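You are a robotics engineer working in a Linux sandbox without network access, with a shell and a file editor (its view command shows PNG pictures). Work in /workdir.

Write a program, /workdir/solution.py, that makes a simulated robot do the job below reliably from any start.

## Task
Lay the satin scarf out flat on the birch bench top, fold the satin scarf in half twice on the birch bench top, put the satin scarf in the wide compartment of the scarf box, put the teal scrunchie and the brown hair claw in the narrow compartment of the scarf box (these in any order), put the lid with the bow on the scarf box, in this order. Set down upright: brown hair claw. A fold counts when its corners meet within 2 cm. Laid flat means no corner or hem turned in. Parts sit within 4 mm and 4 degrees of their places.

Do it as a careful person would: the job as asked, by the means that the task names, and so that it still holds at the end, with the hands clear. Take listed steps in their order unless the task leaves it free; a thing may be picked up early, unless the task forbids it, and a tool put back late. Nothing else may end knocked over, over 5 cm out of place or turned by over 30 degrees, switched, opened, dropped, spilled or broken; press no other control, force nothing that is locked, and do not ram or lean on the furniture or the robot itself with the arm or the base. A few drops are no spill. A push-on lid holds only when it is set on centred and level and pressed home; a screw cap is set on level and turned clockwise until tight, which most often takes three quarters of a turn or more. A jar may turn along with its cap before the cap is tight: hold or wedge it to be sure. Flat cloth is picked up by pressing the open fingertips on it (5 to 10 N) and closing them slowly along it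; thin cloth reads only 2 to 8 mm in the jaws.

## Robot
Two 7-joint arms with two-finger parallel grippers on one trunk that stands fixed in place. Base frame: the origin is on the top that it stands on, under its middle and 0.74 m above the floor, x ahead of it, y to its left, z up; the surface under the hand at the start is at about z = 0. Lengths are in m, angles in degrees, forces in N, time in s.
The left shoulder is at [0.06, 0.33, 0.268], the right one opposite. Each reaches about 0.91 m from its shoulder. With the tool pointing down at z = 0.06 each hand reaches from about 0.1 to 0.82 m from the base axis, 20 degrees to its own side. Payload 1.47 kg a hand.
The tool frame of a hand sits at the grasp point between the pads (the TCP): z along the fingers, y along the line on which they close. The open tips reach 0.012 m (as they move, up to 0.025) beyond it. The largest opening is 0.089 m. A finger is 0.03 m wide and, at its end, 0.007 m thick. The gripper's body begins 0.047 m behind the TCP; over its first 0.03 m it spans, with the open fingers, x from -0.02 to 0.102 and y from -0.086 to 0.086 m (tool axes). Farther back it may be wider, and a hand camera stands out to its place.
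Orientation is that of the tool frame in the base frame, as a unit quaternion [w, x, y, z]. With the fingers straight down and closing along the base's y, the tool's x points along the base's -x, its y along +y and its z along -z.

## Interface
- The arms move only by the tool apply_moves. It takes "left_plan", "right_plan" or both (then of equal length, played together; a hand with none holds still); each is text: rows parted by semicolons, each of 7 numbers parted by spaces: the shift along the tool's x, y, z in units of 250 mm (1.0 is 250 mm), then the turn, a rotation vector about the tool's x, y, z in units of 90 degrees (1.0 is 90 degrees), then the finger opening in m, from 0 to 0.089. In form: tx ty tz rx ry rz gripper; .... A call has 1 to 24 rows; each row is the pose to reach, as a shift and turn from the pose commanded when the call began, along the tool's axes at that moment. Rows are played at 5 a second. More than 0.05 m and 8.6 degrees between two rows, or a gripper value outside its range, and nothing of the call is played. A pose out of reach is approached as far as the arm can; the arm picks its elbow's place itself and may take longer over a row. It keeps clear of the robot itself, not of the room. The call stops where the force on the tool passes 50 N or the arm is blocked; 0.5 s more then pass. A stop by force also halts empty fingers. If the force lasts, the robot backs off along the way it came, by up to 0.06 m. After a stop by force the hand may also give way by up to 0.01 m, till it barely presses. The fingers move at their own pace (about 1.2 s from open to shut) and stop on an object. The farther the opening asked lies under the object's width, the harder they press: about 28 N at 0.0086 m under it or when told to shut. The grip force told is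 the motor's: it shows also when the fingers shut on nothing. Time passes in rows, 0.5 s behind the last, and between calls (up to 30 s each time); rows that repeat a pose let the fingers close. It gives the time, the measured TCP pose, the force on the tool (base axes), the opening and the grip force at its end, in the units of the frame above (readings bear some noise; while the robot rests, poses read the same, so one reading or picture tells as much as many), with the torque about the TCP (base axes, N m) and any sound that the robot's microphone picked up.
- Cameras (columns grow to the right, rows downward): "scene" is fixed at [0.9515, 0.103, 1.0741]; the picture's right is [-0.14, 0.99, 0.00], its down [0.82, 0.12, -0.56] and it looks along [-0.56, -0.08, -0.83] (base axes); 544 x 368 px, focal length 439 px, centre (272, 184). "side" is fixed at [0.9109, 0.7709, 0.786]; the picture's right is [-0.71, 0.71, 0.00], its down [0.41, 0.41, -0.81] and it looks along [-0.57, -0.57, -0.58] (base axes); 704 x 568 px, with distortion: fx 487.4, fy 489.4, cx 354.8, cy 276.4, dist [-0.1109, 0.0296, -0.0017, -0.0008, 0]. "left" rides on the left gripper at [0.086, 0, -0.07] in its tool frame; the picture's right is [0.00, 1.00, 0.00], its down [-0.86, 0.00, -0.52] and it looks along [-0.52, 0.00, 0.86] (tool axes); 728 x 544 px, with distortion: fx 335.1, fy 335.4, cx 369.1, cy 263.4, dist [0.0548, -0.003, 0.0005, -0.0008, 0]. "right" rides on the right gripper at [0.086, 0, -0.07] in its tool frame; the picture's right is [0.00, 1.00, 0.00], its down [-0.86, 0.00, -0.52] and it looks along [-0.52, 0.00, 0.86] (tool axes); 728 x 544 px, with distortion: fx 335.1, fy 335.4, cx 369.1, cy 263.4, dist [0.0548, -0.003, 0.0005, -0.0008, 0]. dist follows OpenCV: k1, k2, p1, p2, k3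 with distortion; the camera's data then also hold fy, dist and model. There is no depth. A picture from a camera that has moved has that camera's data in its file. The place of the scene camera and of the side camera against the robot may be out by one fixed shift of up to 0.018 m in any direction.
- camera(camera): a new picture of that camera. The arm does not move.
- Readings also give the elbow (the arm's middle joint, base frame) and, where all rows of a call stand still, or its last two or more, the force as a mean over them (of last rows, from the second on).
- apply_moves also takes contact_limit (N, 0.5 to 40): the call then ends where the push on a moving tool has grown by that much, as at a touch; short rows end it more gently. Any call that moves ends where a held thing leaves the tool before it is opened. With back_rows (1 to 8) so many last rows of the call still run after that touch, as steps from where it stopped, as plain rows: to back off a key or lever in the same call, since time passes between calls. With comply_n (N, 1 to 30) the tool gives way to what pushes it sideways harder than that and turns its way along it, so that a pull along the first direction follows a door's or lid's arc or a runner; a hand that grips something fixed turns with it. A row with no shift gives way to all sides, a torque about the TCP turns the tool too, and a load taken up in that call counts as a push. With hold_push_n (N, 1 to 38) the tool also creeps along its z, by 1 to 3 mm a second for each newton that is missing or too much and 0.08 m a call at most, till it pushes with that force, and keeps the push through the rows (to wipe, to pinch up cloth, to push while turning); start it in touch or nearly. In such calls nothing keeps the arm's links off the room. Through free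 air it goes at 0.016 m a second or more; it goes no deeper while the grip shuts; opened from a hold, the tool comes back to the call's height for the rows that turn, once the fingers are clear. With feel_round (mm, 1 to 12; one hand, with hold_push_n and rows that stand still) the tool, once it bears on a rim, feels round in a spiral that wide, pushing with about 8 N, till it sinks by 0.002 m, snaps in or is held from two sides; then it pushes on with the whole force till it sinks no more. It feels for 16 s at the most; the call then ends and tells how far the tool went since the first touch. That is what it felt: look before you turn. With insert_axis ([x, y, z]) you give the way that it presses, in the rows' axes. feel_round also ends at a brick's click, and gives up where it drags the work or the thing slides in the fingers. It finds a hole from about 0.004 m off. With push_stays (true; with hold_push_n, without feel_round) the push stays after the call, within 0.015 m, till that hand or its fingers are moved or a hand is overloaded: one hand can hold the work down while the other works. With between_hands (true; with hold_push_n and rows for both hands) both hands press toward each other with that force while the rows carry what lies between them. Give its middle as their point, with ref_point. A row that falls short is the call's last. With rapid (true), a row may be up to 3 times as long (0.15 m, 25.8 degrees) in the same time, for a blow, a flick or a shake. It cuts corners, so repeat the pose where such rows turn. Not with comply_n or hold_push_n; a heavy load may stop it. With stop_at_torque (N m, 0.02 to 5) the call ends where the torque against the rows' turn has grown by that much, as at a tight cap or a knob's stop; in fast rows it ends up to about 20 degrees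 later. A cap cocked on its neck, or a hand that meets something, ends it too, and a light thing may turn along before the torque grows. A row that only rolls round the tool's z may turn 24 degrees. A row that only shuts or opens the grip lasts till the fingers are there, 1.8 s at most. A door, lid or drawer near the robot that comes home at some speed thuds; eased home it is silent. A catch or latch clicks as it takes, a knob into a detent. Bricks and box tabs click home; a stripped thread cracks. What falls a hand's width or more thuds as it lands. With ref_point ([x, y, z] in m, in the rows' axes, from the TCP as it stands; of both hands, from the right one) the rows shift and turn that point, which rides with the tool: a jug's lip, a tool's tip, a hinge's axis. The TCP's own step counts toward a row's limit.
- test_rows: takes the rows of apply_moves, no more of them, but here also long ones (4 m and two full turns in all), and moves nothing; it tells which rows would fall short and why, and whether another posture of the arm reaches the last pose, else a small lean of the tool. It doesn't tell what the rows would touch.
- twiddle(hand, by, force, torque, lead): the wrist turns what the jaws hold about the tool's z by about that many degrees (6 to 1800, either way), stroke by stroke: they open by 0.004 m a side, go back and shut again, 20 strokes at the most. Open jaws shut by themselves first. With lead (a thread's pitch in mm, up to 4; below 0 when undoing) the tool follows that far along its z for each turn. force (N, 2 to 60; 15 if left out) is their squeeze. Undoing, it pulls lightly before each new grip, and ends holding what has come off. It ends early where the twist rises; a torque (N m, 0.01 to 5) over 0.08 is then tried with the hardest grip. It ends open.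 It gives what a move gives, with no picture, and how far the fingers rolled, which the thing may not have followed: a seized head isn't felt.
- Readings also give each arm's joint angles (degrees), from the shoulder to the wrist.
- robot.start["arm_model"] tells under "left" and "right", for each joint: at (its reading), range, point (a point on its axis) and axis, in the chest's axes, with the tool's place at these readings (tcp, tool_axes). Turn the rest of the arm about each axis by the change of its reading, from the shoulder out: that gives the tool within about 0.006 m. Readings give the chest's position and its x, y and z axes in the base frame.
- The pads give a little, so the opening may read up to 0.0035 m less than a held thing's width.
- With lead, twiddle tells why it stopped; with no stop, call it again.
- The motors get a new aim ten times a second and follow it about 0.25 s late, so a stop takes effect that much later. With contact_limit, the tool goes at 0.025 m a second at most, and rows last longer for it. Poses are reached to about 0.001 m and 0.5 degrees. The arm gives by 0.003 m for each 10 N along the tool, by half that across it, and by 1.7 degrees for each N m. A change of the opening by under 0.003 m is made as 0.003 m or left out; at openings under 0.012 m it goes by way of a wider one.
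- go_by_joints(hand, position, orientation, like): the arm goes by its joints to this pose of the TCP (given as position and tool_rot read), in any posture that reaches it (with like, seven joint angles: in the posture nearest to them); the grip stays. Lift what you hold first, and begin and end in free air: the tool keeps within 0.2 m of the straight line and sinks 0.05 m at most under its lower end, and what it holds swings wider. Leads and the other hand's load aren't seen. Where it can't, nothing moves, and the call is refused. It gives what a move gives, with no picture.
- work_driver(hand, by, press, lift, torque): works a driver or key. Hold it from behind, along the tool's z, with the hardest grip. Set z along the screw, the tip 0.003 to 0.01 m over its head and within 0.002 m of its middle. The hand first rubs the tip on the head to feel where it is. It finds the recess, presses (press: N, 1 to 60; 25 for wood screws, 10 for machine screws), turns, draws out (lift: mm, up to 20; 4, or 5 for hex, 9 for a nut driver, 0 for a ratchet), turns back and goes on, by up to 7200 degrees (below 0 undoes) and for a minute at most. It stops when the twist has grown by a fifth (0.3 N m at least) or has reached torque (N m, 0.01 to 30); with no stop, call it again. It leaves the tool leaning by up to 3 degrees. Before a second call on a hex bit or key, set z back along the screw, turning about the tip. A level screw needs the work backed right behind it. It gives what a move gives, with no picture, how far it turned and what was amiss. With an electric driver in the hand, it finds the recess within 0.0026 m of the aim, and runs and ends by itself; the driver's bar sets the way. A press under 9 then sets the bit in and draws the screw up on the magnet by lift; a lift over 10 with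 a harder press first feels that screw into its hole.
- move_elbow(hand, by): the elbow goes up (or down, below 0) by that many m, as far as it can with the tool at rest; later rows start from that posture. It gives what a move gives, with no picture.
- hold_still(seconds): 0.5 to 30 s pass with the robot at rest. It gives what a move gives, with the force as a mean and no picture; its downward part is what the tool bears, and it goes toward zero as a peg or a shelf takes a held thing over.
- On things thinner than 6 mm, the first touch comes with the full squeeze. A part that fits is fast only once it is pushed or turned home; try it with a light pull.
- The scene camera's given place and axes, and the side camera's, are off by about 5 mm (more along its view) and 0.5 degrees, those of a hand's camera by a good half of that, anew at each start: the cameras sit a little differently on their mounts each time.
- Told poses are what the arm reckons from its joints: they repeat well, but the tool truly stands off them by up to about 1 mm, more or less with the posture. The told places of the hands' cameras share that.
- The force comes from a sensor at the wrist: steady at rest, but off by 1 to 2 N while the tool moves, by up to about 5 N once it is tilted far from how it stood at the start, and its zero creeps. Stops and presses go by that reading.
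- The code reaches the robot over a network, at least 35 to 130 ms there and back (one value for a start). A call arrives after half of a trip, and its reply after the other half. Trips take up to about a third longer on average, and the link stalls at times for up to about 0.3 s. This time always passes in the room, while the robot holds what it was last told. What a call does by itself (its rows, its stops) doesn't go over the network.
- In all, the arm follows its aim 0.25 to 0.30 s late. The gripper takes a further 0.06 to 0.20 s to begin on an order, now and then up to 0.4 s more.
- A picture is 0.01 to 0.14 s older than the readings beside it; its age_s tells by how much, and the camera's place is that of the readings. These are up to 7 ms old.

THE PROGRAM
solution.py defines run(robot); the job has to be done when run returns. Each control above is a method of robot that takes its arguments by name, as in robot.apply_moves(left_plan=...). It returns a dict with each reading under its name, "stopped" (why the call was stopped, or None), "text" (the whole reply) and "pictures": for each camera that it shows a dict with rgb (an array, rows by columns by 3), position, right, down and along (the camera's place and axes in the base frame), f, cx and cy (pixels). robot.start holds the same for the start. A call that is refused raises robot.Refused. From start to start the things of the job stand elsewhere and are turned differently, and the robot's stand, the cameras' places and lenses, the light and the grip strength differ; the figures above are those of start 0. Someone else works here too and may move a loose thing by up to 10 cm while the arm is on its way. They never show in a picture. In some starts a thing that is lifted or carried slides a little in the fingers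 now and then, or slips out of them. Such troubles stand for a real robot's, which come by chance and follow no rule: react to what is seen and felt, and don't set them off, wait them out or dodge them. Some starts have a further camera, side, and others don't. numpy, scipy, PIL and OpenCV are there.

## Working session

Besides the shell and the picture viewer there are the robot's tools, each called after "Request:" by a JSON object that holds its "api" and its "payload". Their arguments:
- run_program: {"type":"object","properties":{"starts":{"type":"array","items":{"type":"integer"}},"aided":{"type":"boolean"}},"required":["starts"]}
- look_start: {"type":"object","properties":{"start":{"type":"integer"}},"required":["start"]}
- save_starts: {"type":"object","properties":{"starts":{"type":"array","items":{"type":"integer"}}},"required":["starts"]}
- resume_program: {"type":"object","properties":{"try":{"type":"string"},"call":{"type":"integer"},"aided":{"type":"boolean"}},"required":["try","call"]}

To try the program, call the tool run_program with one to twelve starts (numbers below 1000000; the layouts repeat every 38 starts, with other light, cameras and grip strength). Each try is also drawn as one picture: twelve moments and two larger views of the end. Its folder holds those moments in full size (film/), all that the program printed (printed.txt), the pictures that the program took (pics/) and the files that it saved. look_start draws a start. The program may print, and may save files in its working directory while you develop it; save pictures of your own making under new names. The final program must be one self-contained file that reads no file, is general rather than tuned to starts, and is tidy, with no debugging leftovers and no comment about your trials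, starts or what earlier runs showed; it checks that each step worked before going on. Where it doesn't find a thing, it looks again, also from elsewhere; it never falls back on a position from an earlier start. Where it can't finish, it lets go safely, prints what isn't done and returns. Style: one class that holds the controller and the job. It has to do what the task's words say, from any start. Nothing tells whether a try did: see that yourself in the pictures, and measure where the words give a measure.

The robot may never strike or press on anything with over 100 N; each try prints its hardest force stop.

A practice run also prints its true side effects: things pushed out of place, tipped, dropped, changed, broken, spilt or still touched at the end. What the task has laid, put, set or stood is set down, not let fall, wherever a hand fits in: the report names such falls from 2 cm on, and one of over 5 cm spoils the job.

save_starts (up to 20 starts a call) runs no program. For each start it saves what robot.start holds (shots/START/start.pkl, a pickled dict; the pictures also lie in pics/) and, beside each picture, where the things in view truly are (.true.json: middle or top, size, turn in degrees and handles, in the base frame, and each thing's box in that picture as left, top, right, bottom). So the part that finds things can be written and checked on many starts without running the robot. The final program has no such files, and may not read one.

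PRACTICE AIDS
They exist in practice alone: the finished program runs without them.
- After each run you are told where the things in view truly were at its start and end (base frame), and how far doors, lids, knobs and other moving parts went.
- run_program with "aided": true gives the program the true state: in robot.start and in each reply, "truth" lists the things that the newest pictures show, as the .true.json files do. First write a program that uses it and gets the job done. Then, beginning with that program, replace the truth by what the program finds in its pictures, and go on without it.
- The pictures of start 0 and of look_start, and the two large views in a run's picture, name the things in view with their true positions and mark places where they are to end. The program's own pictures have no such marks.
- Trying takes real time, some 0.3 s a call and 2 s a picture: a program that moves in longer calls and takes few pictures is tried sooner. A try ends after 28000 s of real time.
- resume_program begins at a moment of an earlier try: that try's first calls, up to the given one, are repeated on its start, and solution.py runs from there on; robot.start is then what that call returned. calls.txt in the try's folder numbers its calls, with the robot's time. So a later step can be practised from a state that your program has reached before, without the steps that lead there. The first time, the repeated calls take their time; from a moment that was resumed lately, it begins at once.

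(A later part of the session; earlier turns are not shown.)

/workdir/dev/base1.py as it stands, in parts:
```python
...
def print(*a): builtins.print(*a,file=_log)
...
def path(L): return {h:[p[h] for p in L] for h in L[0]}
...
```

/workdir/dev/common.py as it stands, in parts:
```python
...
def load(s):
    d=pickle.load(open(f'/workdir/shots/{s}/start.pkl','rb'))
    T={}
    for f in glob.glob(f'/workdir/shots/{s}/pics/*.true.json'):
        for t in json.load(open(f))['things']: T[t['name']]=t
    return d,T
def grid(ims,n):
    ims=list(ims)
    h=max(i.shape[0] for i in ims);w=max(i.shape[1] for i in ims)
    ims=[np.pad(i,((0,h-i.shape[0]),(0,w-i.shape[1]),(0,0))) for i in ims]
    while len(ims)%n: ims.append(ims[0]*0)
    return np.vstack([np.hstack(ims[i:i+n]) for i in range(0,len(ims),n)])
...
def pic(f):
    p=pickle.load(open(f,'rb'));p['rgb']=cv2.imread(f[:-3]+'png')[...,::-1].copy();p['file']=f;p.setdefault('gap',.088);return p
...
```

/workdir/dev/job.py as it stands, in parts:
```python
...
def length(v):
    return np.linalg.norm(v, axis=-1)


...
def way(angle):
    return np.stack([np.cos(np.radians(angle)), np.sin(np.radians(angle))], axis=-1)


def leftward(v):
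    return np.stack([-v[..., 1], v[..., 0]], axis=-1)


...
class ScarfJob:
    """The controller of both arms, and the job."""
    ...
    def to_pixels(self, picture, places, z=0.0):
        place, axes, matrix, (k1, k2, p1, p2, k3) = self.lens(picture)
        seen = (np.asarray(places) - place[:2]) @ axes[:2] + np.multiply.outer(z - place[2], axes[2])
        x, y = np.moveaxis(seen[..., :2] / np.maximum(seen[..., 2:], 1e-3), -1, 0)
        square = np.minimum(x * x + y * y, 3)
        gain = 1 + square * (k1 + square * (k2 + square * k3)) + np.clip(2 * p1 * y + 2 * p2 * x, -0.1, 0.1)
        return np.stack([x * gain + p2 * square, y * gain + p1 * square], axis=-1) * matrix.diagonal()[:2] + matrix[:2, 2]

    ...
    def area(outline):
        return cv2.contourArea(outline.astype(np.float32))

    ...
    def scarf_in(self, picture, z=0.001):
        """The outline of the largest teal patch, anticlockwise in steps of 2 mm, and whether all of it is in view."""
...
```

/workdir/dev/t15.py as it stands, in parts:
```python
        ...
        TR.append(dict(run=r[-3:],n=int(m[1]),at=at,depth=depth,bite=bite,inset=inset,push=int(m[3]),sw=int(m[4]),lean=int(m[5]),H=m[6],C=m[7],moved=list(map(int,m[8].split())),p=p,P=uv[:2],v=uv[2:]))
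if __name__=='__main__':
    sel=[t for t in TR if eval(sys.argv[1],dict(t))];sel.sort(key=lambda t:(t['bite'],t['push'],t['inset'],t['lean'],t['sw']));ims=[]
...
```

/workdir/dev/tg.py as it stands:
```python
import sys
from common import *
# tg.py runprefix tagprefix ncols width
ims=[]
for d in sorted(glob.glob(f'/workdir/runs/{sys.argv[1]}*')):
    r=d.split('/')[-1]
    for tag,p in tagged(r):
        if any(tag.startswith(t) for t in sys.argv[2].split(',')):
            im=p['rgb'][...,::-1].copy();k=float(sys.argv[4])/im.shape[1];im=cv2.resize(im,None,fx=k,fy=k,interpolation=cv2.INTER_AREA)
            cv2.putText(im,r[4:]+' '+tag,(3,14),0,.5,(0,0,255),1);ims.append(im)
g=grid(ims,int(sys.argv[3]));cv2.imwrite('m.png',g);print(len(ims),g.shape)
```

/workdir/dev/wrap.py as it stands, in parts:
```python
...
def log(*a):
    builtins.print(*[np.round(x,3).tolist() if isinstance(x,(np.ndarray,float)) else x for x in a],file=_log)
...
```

View /workdir/dev/m.png

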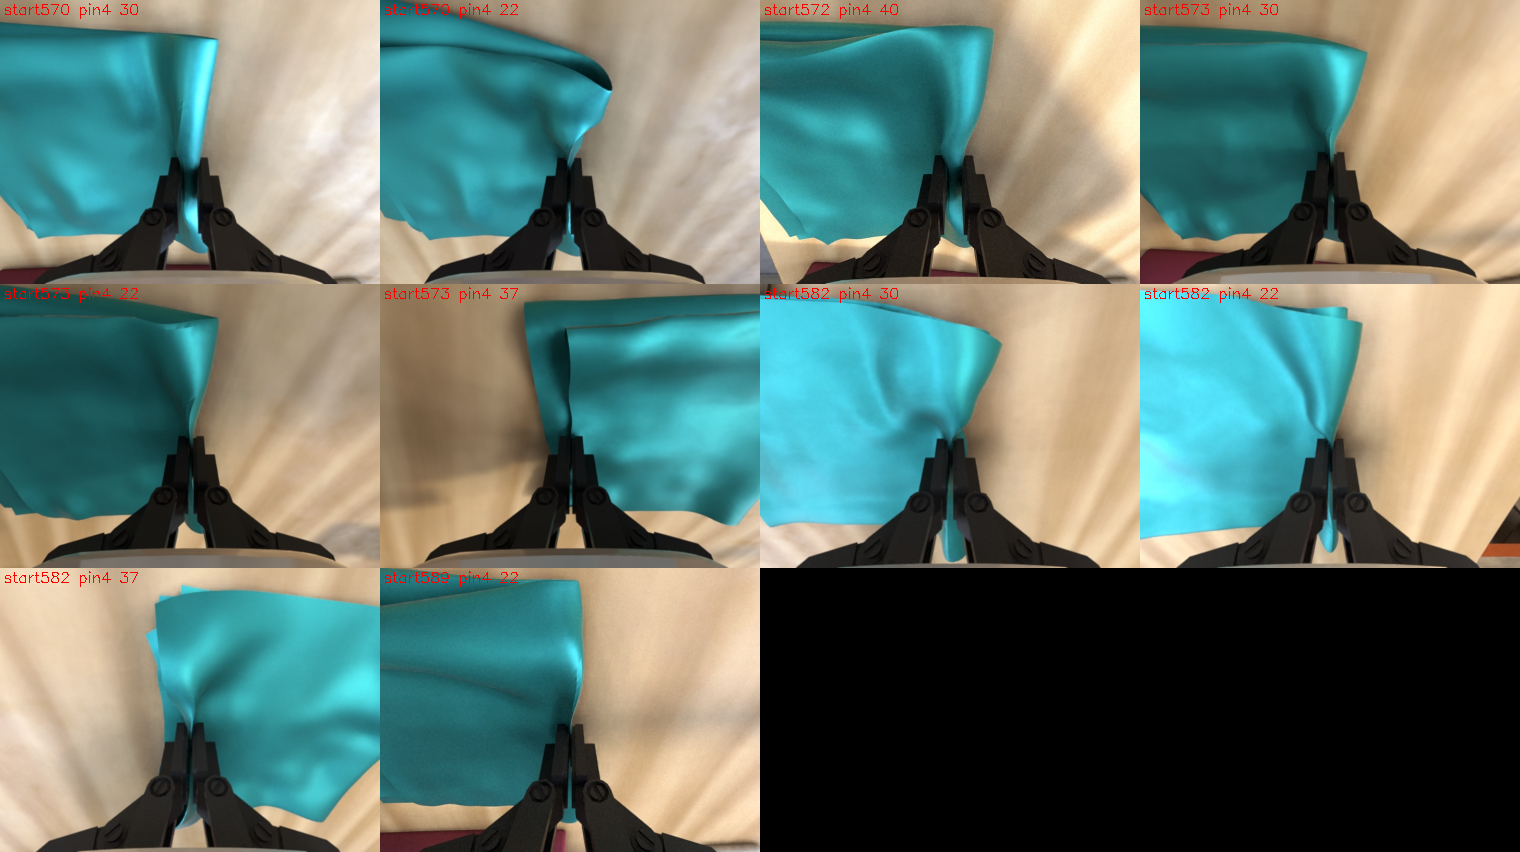

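```bash
cd /workdir/dev; cat common.py; cat v1.py; cat > v6.py <<'E'
from common import *
import re,itertools
from job import *
R=[]
for d in sorted(glob.glob('/workdir/runs/0*')):
    if not os.path.exists(d+'/log.txt'): continue
    for f in sorted(glob.glob(d+'/p*_left.pkl')+glob.glob(d+'/p*_right.pkl')):
        p=pickle.load(open(f,'rb'));t=p.get('truth',{}).get('satin scarf') if isinstance(p.get('truth'),dict) else None
        if not t or 'own_corners' not in t or (p.get('gap') or 0)<.08: continue
        C=np.array(t['own_corners']);lo=t.get('lies_open')
        if lo is None or not (.21<lo<.31 or .44<lo<.58) or t.get('top_z',1)>.05 or p['position'][2]<.18: continue
        e=np.sort([length(a-b) for a,b in itertools.combinations(C,2)])
        R.append((f,lo,e[1] if lo>.4 else e[5],p['position'][2]))
pickle.dump(R,open('folds.pkl','wb'))
import collections
print(collections.Counter((f[14:17],lo>.4,round(z,1)) for f,lo,e,z in R))
E
python3 v6.py
```

```text
import pickle,numpy as np,json,sys,cv2,glob
def load(s):
    d=pickle.load(open(f'/workdir/shots/{s}/start.pkl','rb'))
    T={}
    for f in glob.glob(f'/workdir/shots/{s}/pics/*.true.json'):
        for t in json.load(open(f))['things']: T[t['name']]=t
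    return d,T
def grid(ims,n):
    ims=list(ims)
    h=max(i.shape[0] for i in ims);w=max(i.shape[1] for i in ims)
    ims=[np.pad(i,((0,h-i.shape[0]),(0,w-i.shape[1]),(0,0))) for i in ims]
    while len(ims)%n: ims.append(ims[0]*0)
    return np.vstack([np.hstack(ims[i:i+n]) for i in range(0,len(ims),n)])
def tagged(run):
    out=[]
    for l in open(f'/workdir/runs/{run}/log.txt'):
        if l.startswith('TAG'):
            w=l.split('{')[0].split();f=glob.glob(f'/workdir/runs/{run}/p{int(w[1]):03d}_*.pkl')[0];out.append((' '.join(w[2:]),pic(f)))
    return out
def pic(f):
    p=pickle.load(open(f,'rb'));p['rgb']=cv2.imread(f[:-3]+'png')[...,::-1].copy();p['file']=f;p.setdefault('gap',.088);return p
S18=(0,7,8,14,16,17,21,23,24,26,27,86)
import sys
from common import *
import job
J=job.ScarfJob.__new__(job.ScarfJob);J.mount={n:np.zeros(6) for n in ('left','right','scene')}
ims=[]
for d in sorted(glob.glob(f'/workdir/runs/{sys.argv[1]}*')):
    r=d.split('/')[-1]
    for tag,p in tagged(r):
        if any(tag.startswith(t) for t in sys.argv[2].split(',')):
            C=np.array(p['truth']['satin scarf']['own_corners'])
            if np.ptp(C,axis=0).max()>.1: continue
            px=np.array([J.to_pixels(p,c[:2],c[2]) for c in C]);m=px.mean(0)
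            M=np.float32([[3,0,200-3*m[0]],[0,3,200-3*m[1]]]);im=cv2.warpAffine(p['rgb'][...,::-1].copy(),M,(400,400),flags=cv2.INTER_CUBIC)
            for q in px: cv2.circle(im,tuple(np.int32((q-m)*3+200).tolist()),2,(0,0,255),-1)
            cv2.putText(im,r[9:]+' '+tag,(3,14),0,.5,(0,0,255),1);ims.append(im)
g=grid(ims[:20],5);cv2.imwrite('m.png',g);print(len(ims),g.shape)Traceback (most recent call last):
  File "/workdir/dev/v6.py", line 6, in <module>
    if not os.path.exists(d+'/log.txt'): continue
           ^^
NameError: name 'os' is not defined. Did you forget to import 'os'?
```

```bash
cd /workdir/dev; sed -i 's/^import re,itertools/import re,itertools,os/' v6.py; time python3 v6.py
```

```text
Counter({('023', True, np.float64(0.6)): 47, ('022', True, np.float64(0.6)): 41, ('020', False, np.float64(0.6)): 31, ('020', True, np.float64(0.6)): 28, ('020', False, np.float64(0.3)): 27, ('023', False, np.float64(0.6)): 27, ('021', True, np.float64(0.6)): 25, ('023', False, np.float64(0.2)): 20, ('020', False, np.float64(0.2)): 16, ('023', True, np.float64(0.3)): 16, ('024', True, np.float64(0.6)): 16, ('024', False, np.float64(0.6)): 16, ('022', False, np.float64(0.2)): 13, ('021', True, np.float64(0.3)): 11, ('021', False, np.float64(0.6)): 8, ('021', False, np.float64(0.2)): 7, ('022', False, np.float64(0.6)): 5, ('023', True, np.float64(0.2)): 5, ('020', False, np.float64(0.5)): 4, ('021', True, np.float64(0.2)): 4})
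real	0m1.365s
user	0m0.717s
sys	0m0.139s
```

```bash
cd /workdir/dev; cat > v7.py <<'E'
from common import *
import job,sys
from job import *
J=job.ScarfJob.__new__(job.ScarfJob);J.mount={n:np.zeros(6) for n in ('left','right','scene')};J.places={};J.front_edge=(np.array([1.,0]),2)
R=pickle.load(open('folds.pkl','rb'))
def hems(p):
    shade=np.log(p['rgb'][...,1:].astype(np.float32).mean(axis=2)+10)
    around=np.moveaxis(np.mgrid[-12:13,-12:13],0,-1);out=[]
    for d in way(np.arange(0,180,10)):
        a,b=around@d,around@leftward(d)
        fine,coarse=[a*np.exp(-a*a/2/s**2-b*b/50) for s in (.8,2.)]
        out.append(cv2.filter2D(shade,-1,fine/np.sum(fine*a)-coarse/np.sum(coarse*a)))
    return np.abs(out).max(axis=0)
if __name__=='__main__':
  S=[r for r in R if r[1]<.4 and r[3]<.36];seen=set();U=[]
  for r in sorted(S,key=lambda r:r[2]):
    k=(r[0].split('/')[3],round(np.log(r[2])*5))
    if k not in seen: seen.add(k);U.append(r)
  print(len(U));ims=[]
  for f,lo,e,z in [U[i] for i in np.linspace(0,len(U)-4,10).astype(int)]:
    p=pic(f);o,_=J.scarf_in(p);m,sz,t=cv2.minAreaRect(o.astype(np.float32))
    G=np.array(m)+np.moveaxis(np.mgrid[-.11:.11:300j,-.11:.11:300j],0,-1)@way([t,t+90])
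    px=J.to_pixels(p,G,.004).astype(np.float32)
    a=cv2.remap(p['rgb'][...,::-1].copy(),px,None,1);h=cv2.remap(hems(p),px,None,1);b=cv2.cvtColor(np.uint8(np.clip(h*255/.012,0,255)),cv2.COLOR_GRAY2BGR)
    cv2.putText(a,'%s %d z%.2f'%(f[14:26],e*1e3,z),(2,12),0,.45,(0,0,255),1);ims.append(np.vstack([a,b]))
  cv2.imwrite('m.png',grid(ims,5))
E
python3 v7.py
```

```text
46Traceback (most recent call last):
  File "/workdir/dev/v7.py", line 21, in <module>
    p=pic(f);o,_=J.scarf_in(p);m,sz,t=cv2.minAreaRect(o.astype(np.float32))
                                                      ^^^^^^^^
AttributeError: 'NoneType' object has no attribute 'astype'
```

View /workdir/dev/m.png

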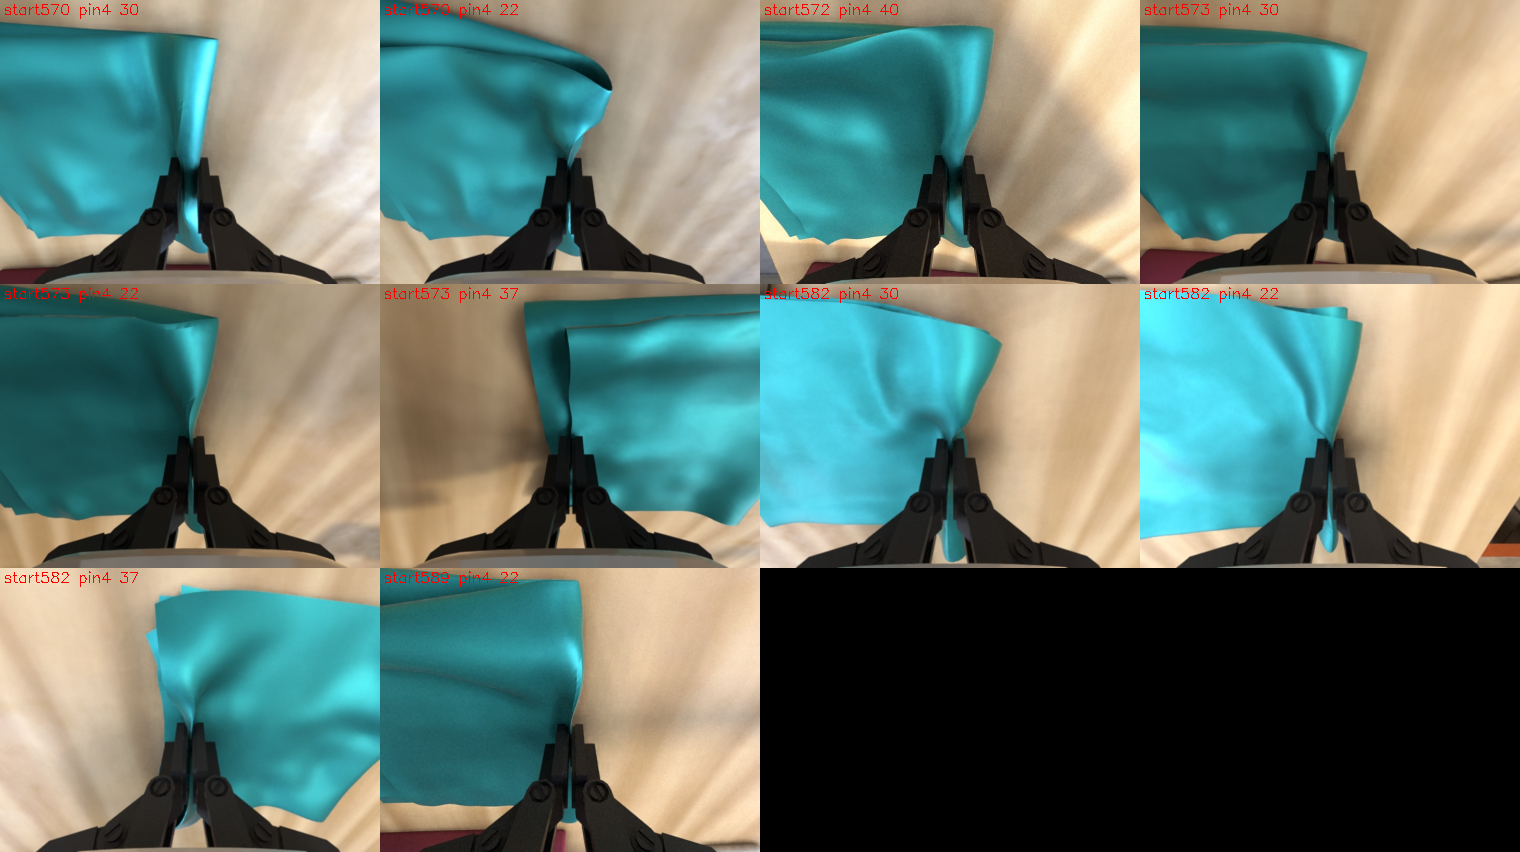

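```bash
cd /workdir/dev; python3 - <<'E'
s=open('v7.py').read()
s=s.replace("S=[r for r in R if r[1]<.4 and r[3]<.36]","S=[r for r in R if r[1]<.4 and r[3]<.36 and (lambda o:o is not None and J.area(o)>.027)(J.scarf_in(pic(r[0]))[0])]")
open('v7.py','w').write(s)
E
python3 v7.py
```

```text
37
```

View /workdir/dev/m.png

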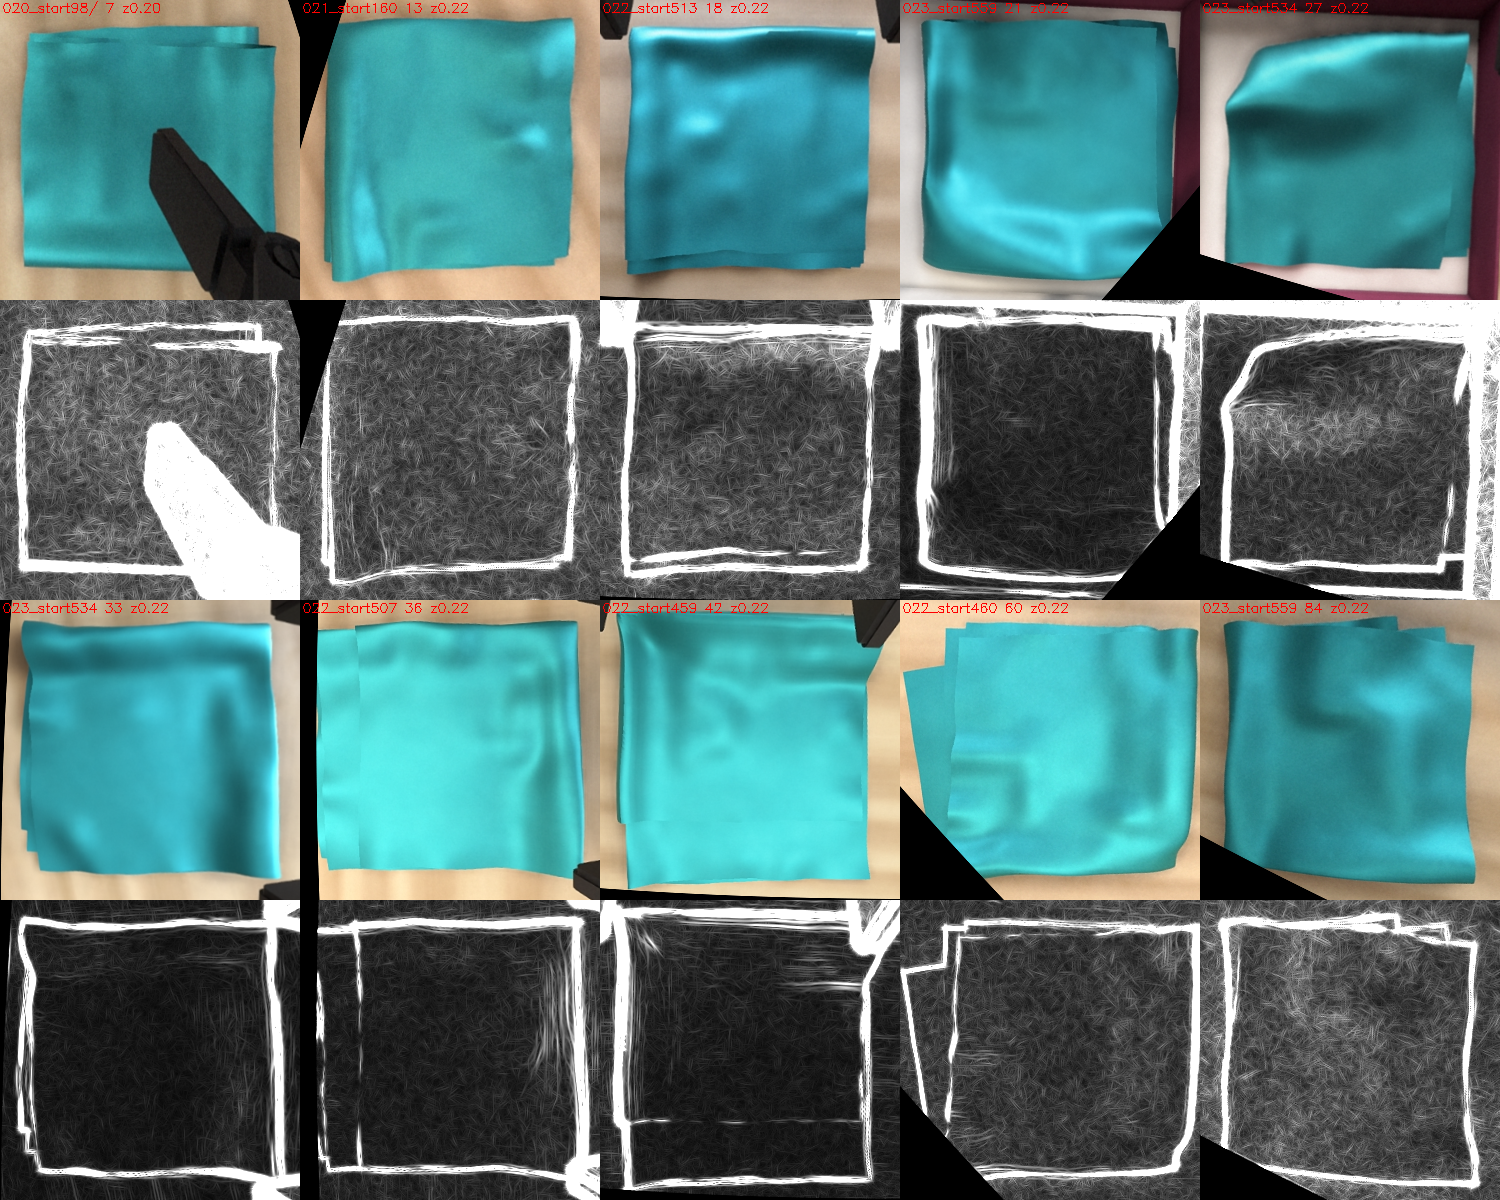

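```bash
cd /workdir/runs; grep -h "^FOLD" 024*/log.txt | cut -d' ' -f2,7- | head -24; python3 - <<'E'
import glob,re,collections
D=collections.defaultdict(list)
for d in sorted(glob.glob('/workdir/runs/02[0-4]*')):
    t=0
    for l in open(d+'/log.txt'):
        m=re.search(r' t=(\d+)',l)
        if m: t=int(m[1])
        m=re.match(r'flat\? ([0-9.]+)',l)
        if m and float(m[1])>.965: break
    else: t=-t
    D[int(d.split('start')[1])%38].append(t)
print(dict(sorted(D.items())))
E
```

```text
1 92 12.6 [-340 4 -345 -1][-171 -170 169 167]
2 2 6.7 [-347 -339 2 -4][83 79 73 88]
1 92 5.7 [-337 7 -342 -5][-172 -167 174 168]
2 -1 6.1 [-347 -348 -1 -2][82 75 67 86]
1 88 7.0 [-347 -2 -340 2][-170 -170 171 174]
2 1 5.1 [-349 -353 -5 -6][86 74 72 81]
1 92 5.4 [-336 9 -347 -2][-171 -174 173 171]
2 12 3.9 [-349 -350 -3 -2][86 77 73 88]
1 87 4.8 [-350 1 -344 -4][-171 -175 170 177]
2 -2 4.5 [-352 -356 -16 -2][84 83 90 81]
1 -87 4.8 [-334 8 -346 -4][-170 -168 172 167]
2 3 5.1 [-350 -351 -11 -7][-90 -70 -76 -84]
1 86 4.9 [-338 5 -347 1][-169 -175 170 174]
2 0 4.6 [-352 -347 0 -2][79 86 82 87]
1 47 3.5 [-345 -2 -346 0][-176 -171 174 172]
1 46 3.4 [-344 -3 -345 2][-168 -171 171 172]
2 131 4.2 [-346 -347 -2 -3][-80 -83 -83 -84]
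1 91 6.1 [-347 3 -341 -3][-170 -173 172 169]
2 0 5.4 [-346 -351 -4 -2][83 73 75 88]
1 -46 3.2 [-340 3 -338 1][-171 -174 169 171]
2 -126 3.2 [-349 -345 1 -3][85 69 78 87]
1 46 6.2 [-345 -4 -343 4][-167 -176 169 175]
1 49 6.5 [-351 1 -339 2][-165 -172 169 174]
{0: [144, 176], 1: [120, 163], 2: [-385, 97, 130], 3: [100, 103, 132], 4: [118], 5: [238, 324], 6: [138, 129], 7: [116], 8: [136, 136, 184], 9: [124, 124], 10: [110, 163, 163], 11: [116], 12: [151, 208, 127, 123], 13: [173, 164], 14: [127, 134, 180], 15: [162], 16: [120], 17: [145, 127, -465, -297], 18: [199, -511], 19: [100, 100], 20: [157, 168], 21: [156, 178, 154, 253], 22: [124, 130], 23: [163, -171], 24: [105, 78], 27: [-132, 162, 153], 28: [104]}
```

```bash
cd /workdir/runs; for d in 024*; do awk -v D=$d '/^FOLD/{p=1;printf "\n%s %s d%s",substr(D,10),$2,$4;next} p&&/^(HELD|NOTE jam)/{printf " | %s",$0} p&&/^ERR/{printf " | %s %s",$1,$3;p=0}' $d/log.txt; done | sort -k2,3; cd ../dev; python3 tg.py 024 pin2 6 260
```

```text
570 1 d25 | HELD 2.0 1.6 [21 1 25 -4] z[22 0 9 3] | ERR 16
572 1 d25 | HELD 1.5 1.9 [29 0 23 8] z[16 5 20 1] | ERR 12
576 1 d25 | HELD 1.5 1.5 [24 -7 23 -1] z[10 3 17 1] | ERR 17
580 1 d25 | HELD 1.9 1.9 [22 2 26 -3] z[10 0 10 0] | ERR 13
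582 1 d25 | HELD 0.5 2.1 [27 -5 4 4] z[10 4 1 1] | ERR 342
582 1 d25 | HELD 2.1 2.1 [29 0 25 -2] z[12 4 8 1] | ERR 8
594 1 d25 | HELD 0.0 1.5 [13 2 -1 0] z[27 1 1 1] | ERR 342
594 1 d25 | HELD 2.1 2.1 [31 1 22 -7] z[0 0 11 7] | ERR 56
571 1 d35 | HELD 2.0 2.0 [33 6 32 7] z[10 1 12 3] | ERR 19
573 1 d35 | HELD 2.0 2.0 [31 5 35 5] z[11 1 11 7] | ERR 16
579 1 d35 | HELD 2.1 2.1 [25 3 34 2] z[35 0 11 5] | ERR 20
589 1 d35 | HELD 1.9 1.9 [36 6 35 6] z[10 0 11 11] | ERR 16
591 1 d35 | HELD 2.0 2.0 [31 5 33 6] z[25 2 11 0] | ERR 20
572 2 d28 | HELD 2.7 2.3 [27 30 5 4] z[17 13 5 4] | ERR 30
573 2 d28 | HELD 2.8 1.6 [24 25 2 2] z[26 36 6 1] | ERR 23
576 2 d28 | HELD 2.1 2.1 [3 28 1 1] z[1 12 2 0] | ERR 225
580 2 d28 | HELD 1.9 1.9 [9 23 5 5] z[0 19 5 0] | ERR 181
589 2 d28 | HELD 2.7 1.6 [14 27 4 4] z[2 13 8 0] | ERR 22
570 2 d37 | HELD 2.8 3.6 [35 27 4 0] z[17 18 1 0] | ERR 18
571 2 d37 | HELD 2.0 2.0 [34 34 5 4] z[24 17 4 1] | ERR 52
579 2 d37 | HELD 3.1 3.6 [27 30 -4 -3] z[13 18 12 5]
582 2 d37 | HELD 4.4 3.1 [28 33 6 6] z[8 28 1 1] | ERR 24
591 2 d37 | HELD 3.6 2.9 [38 35 7 5] z[7 12 1 2] | ERR 128
20 (776, 1560, 3)
```

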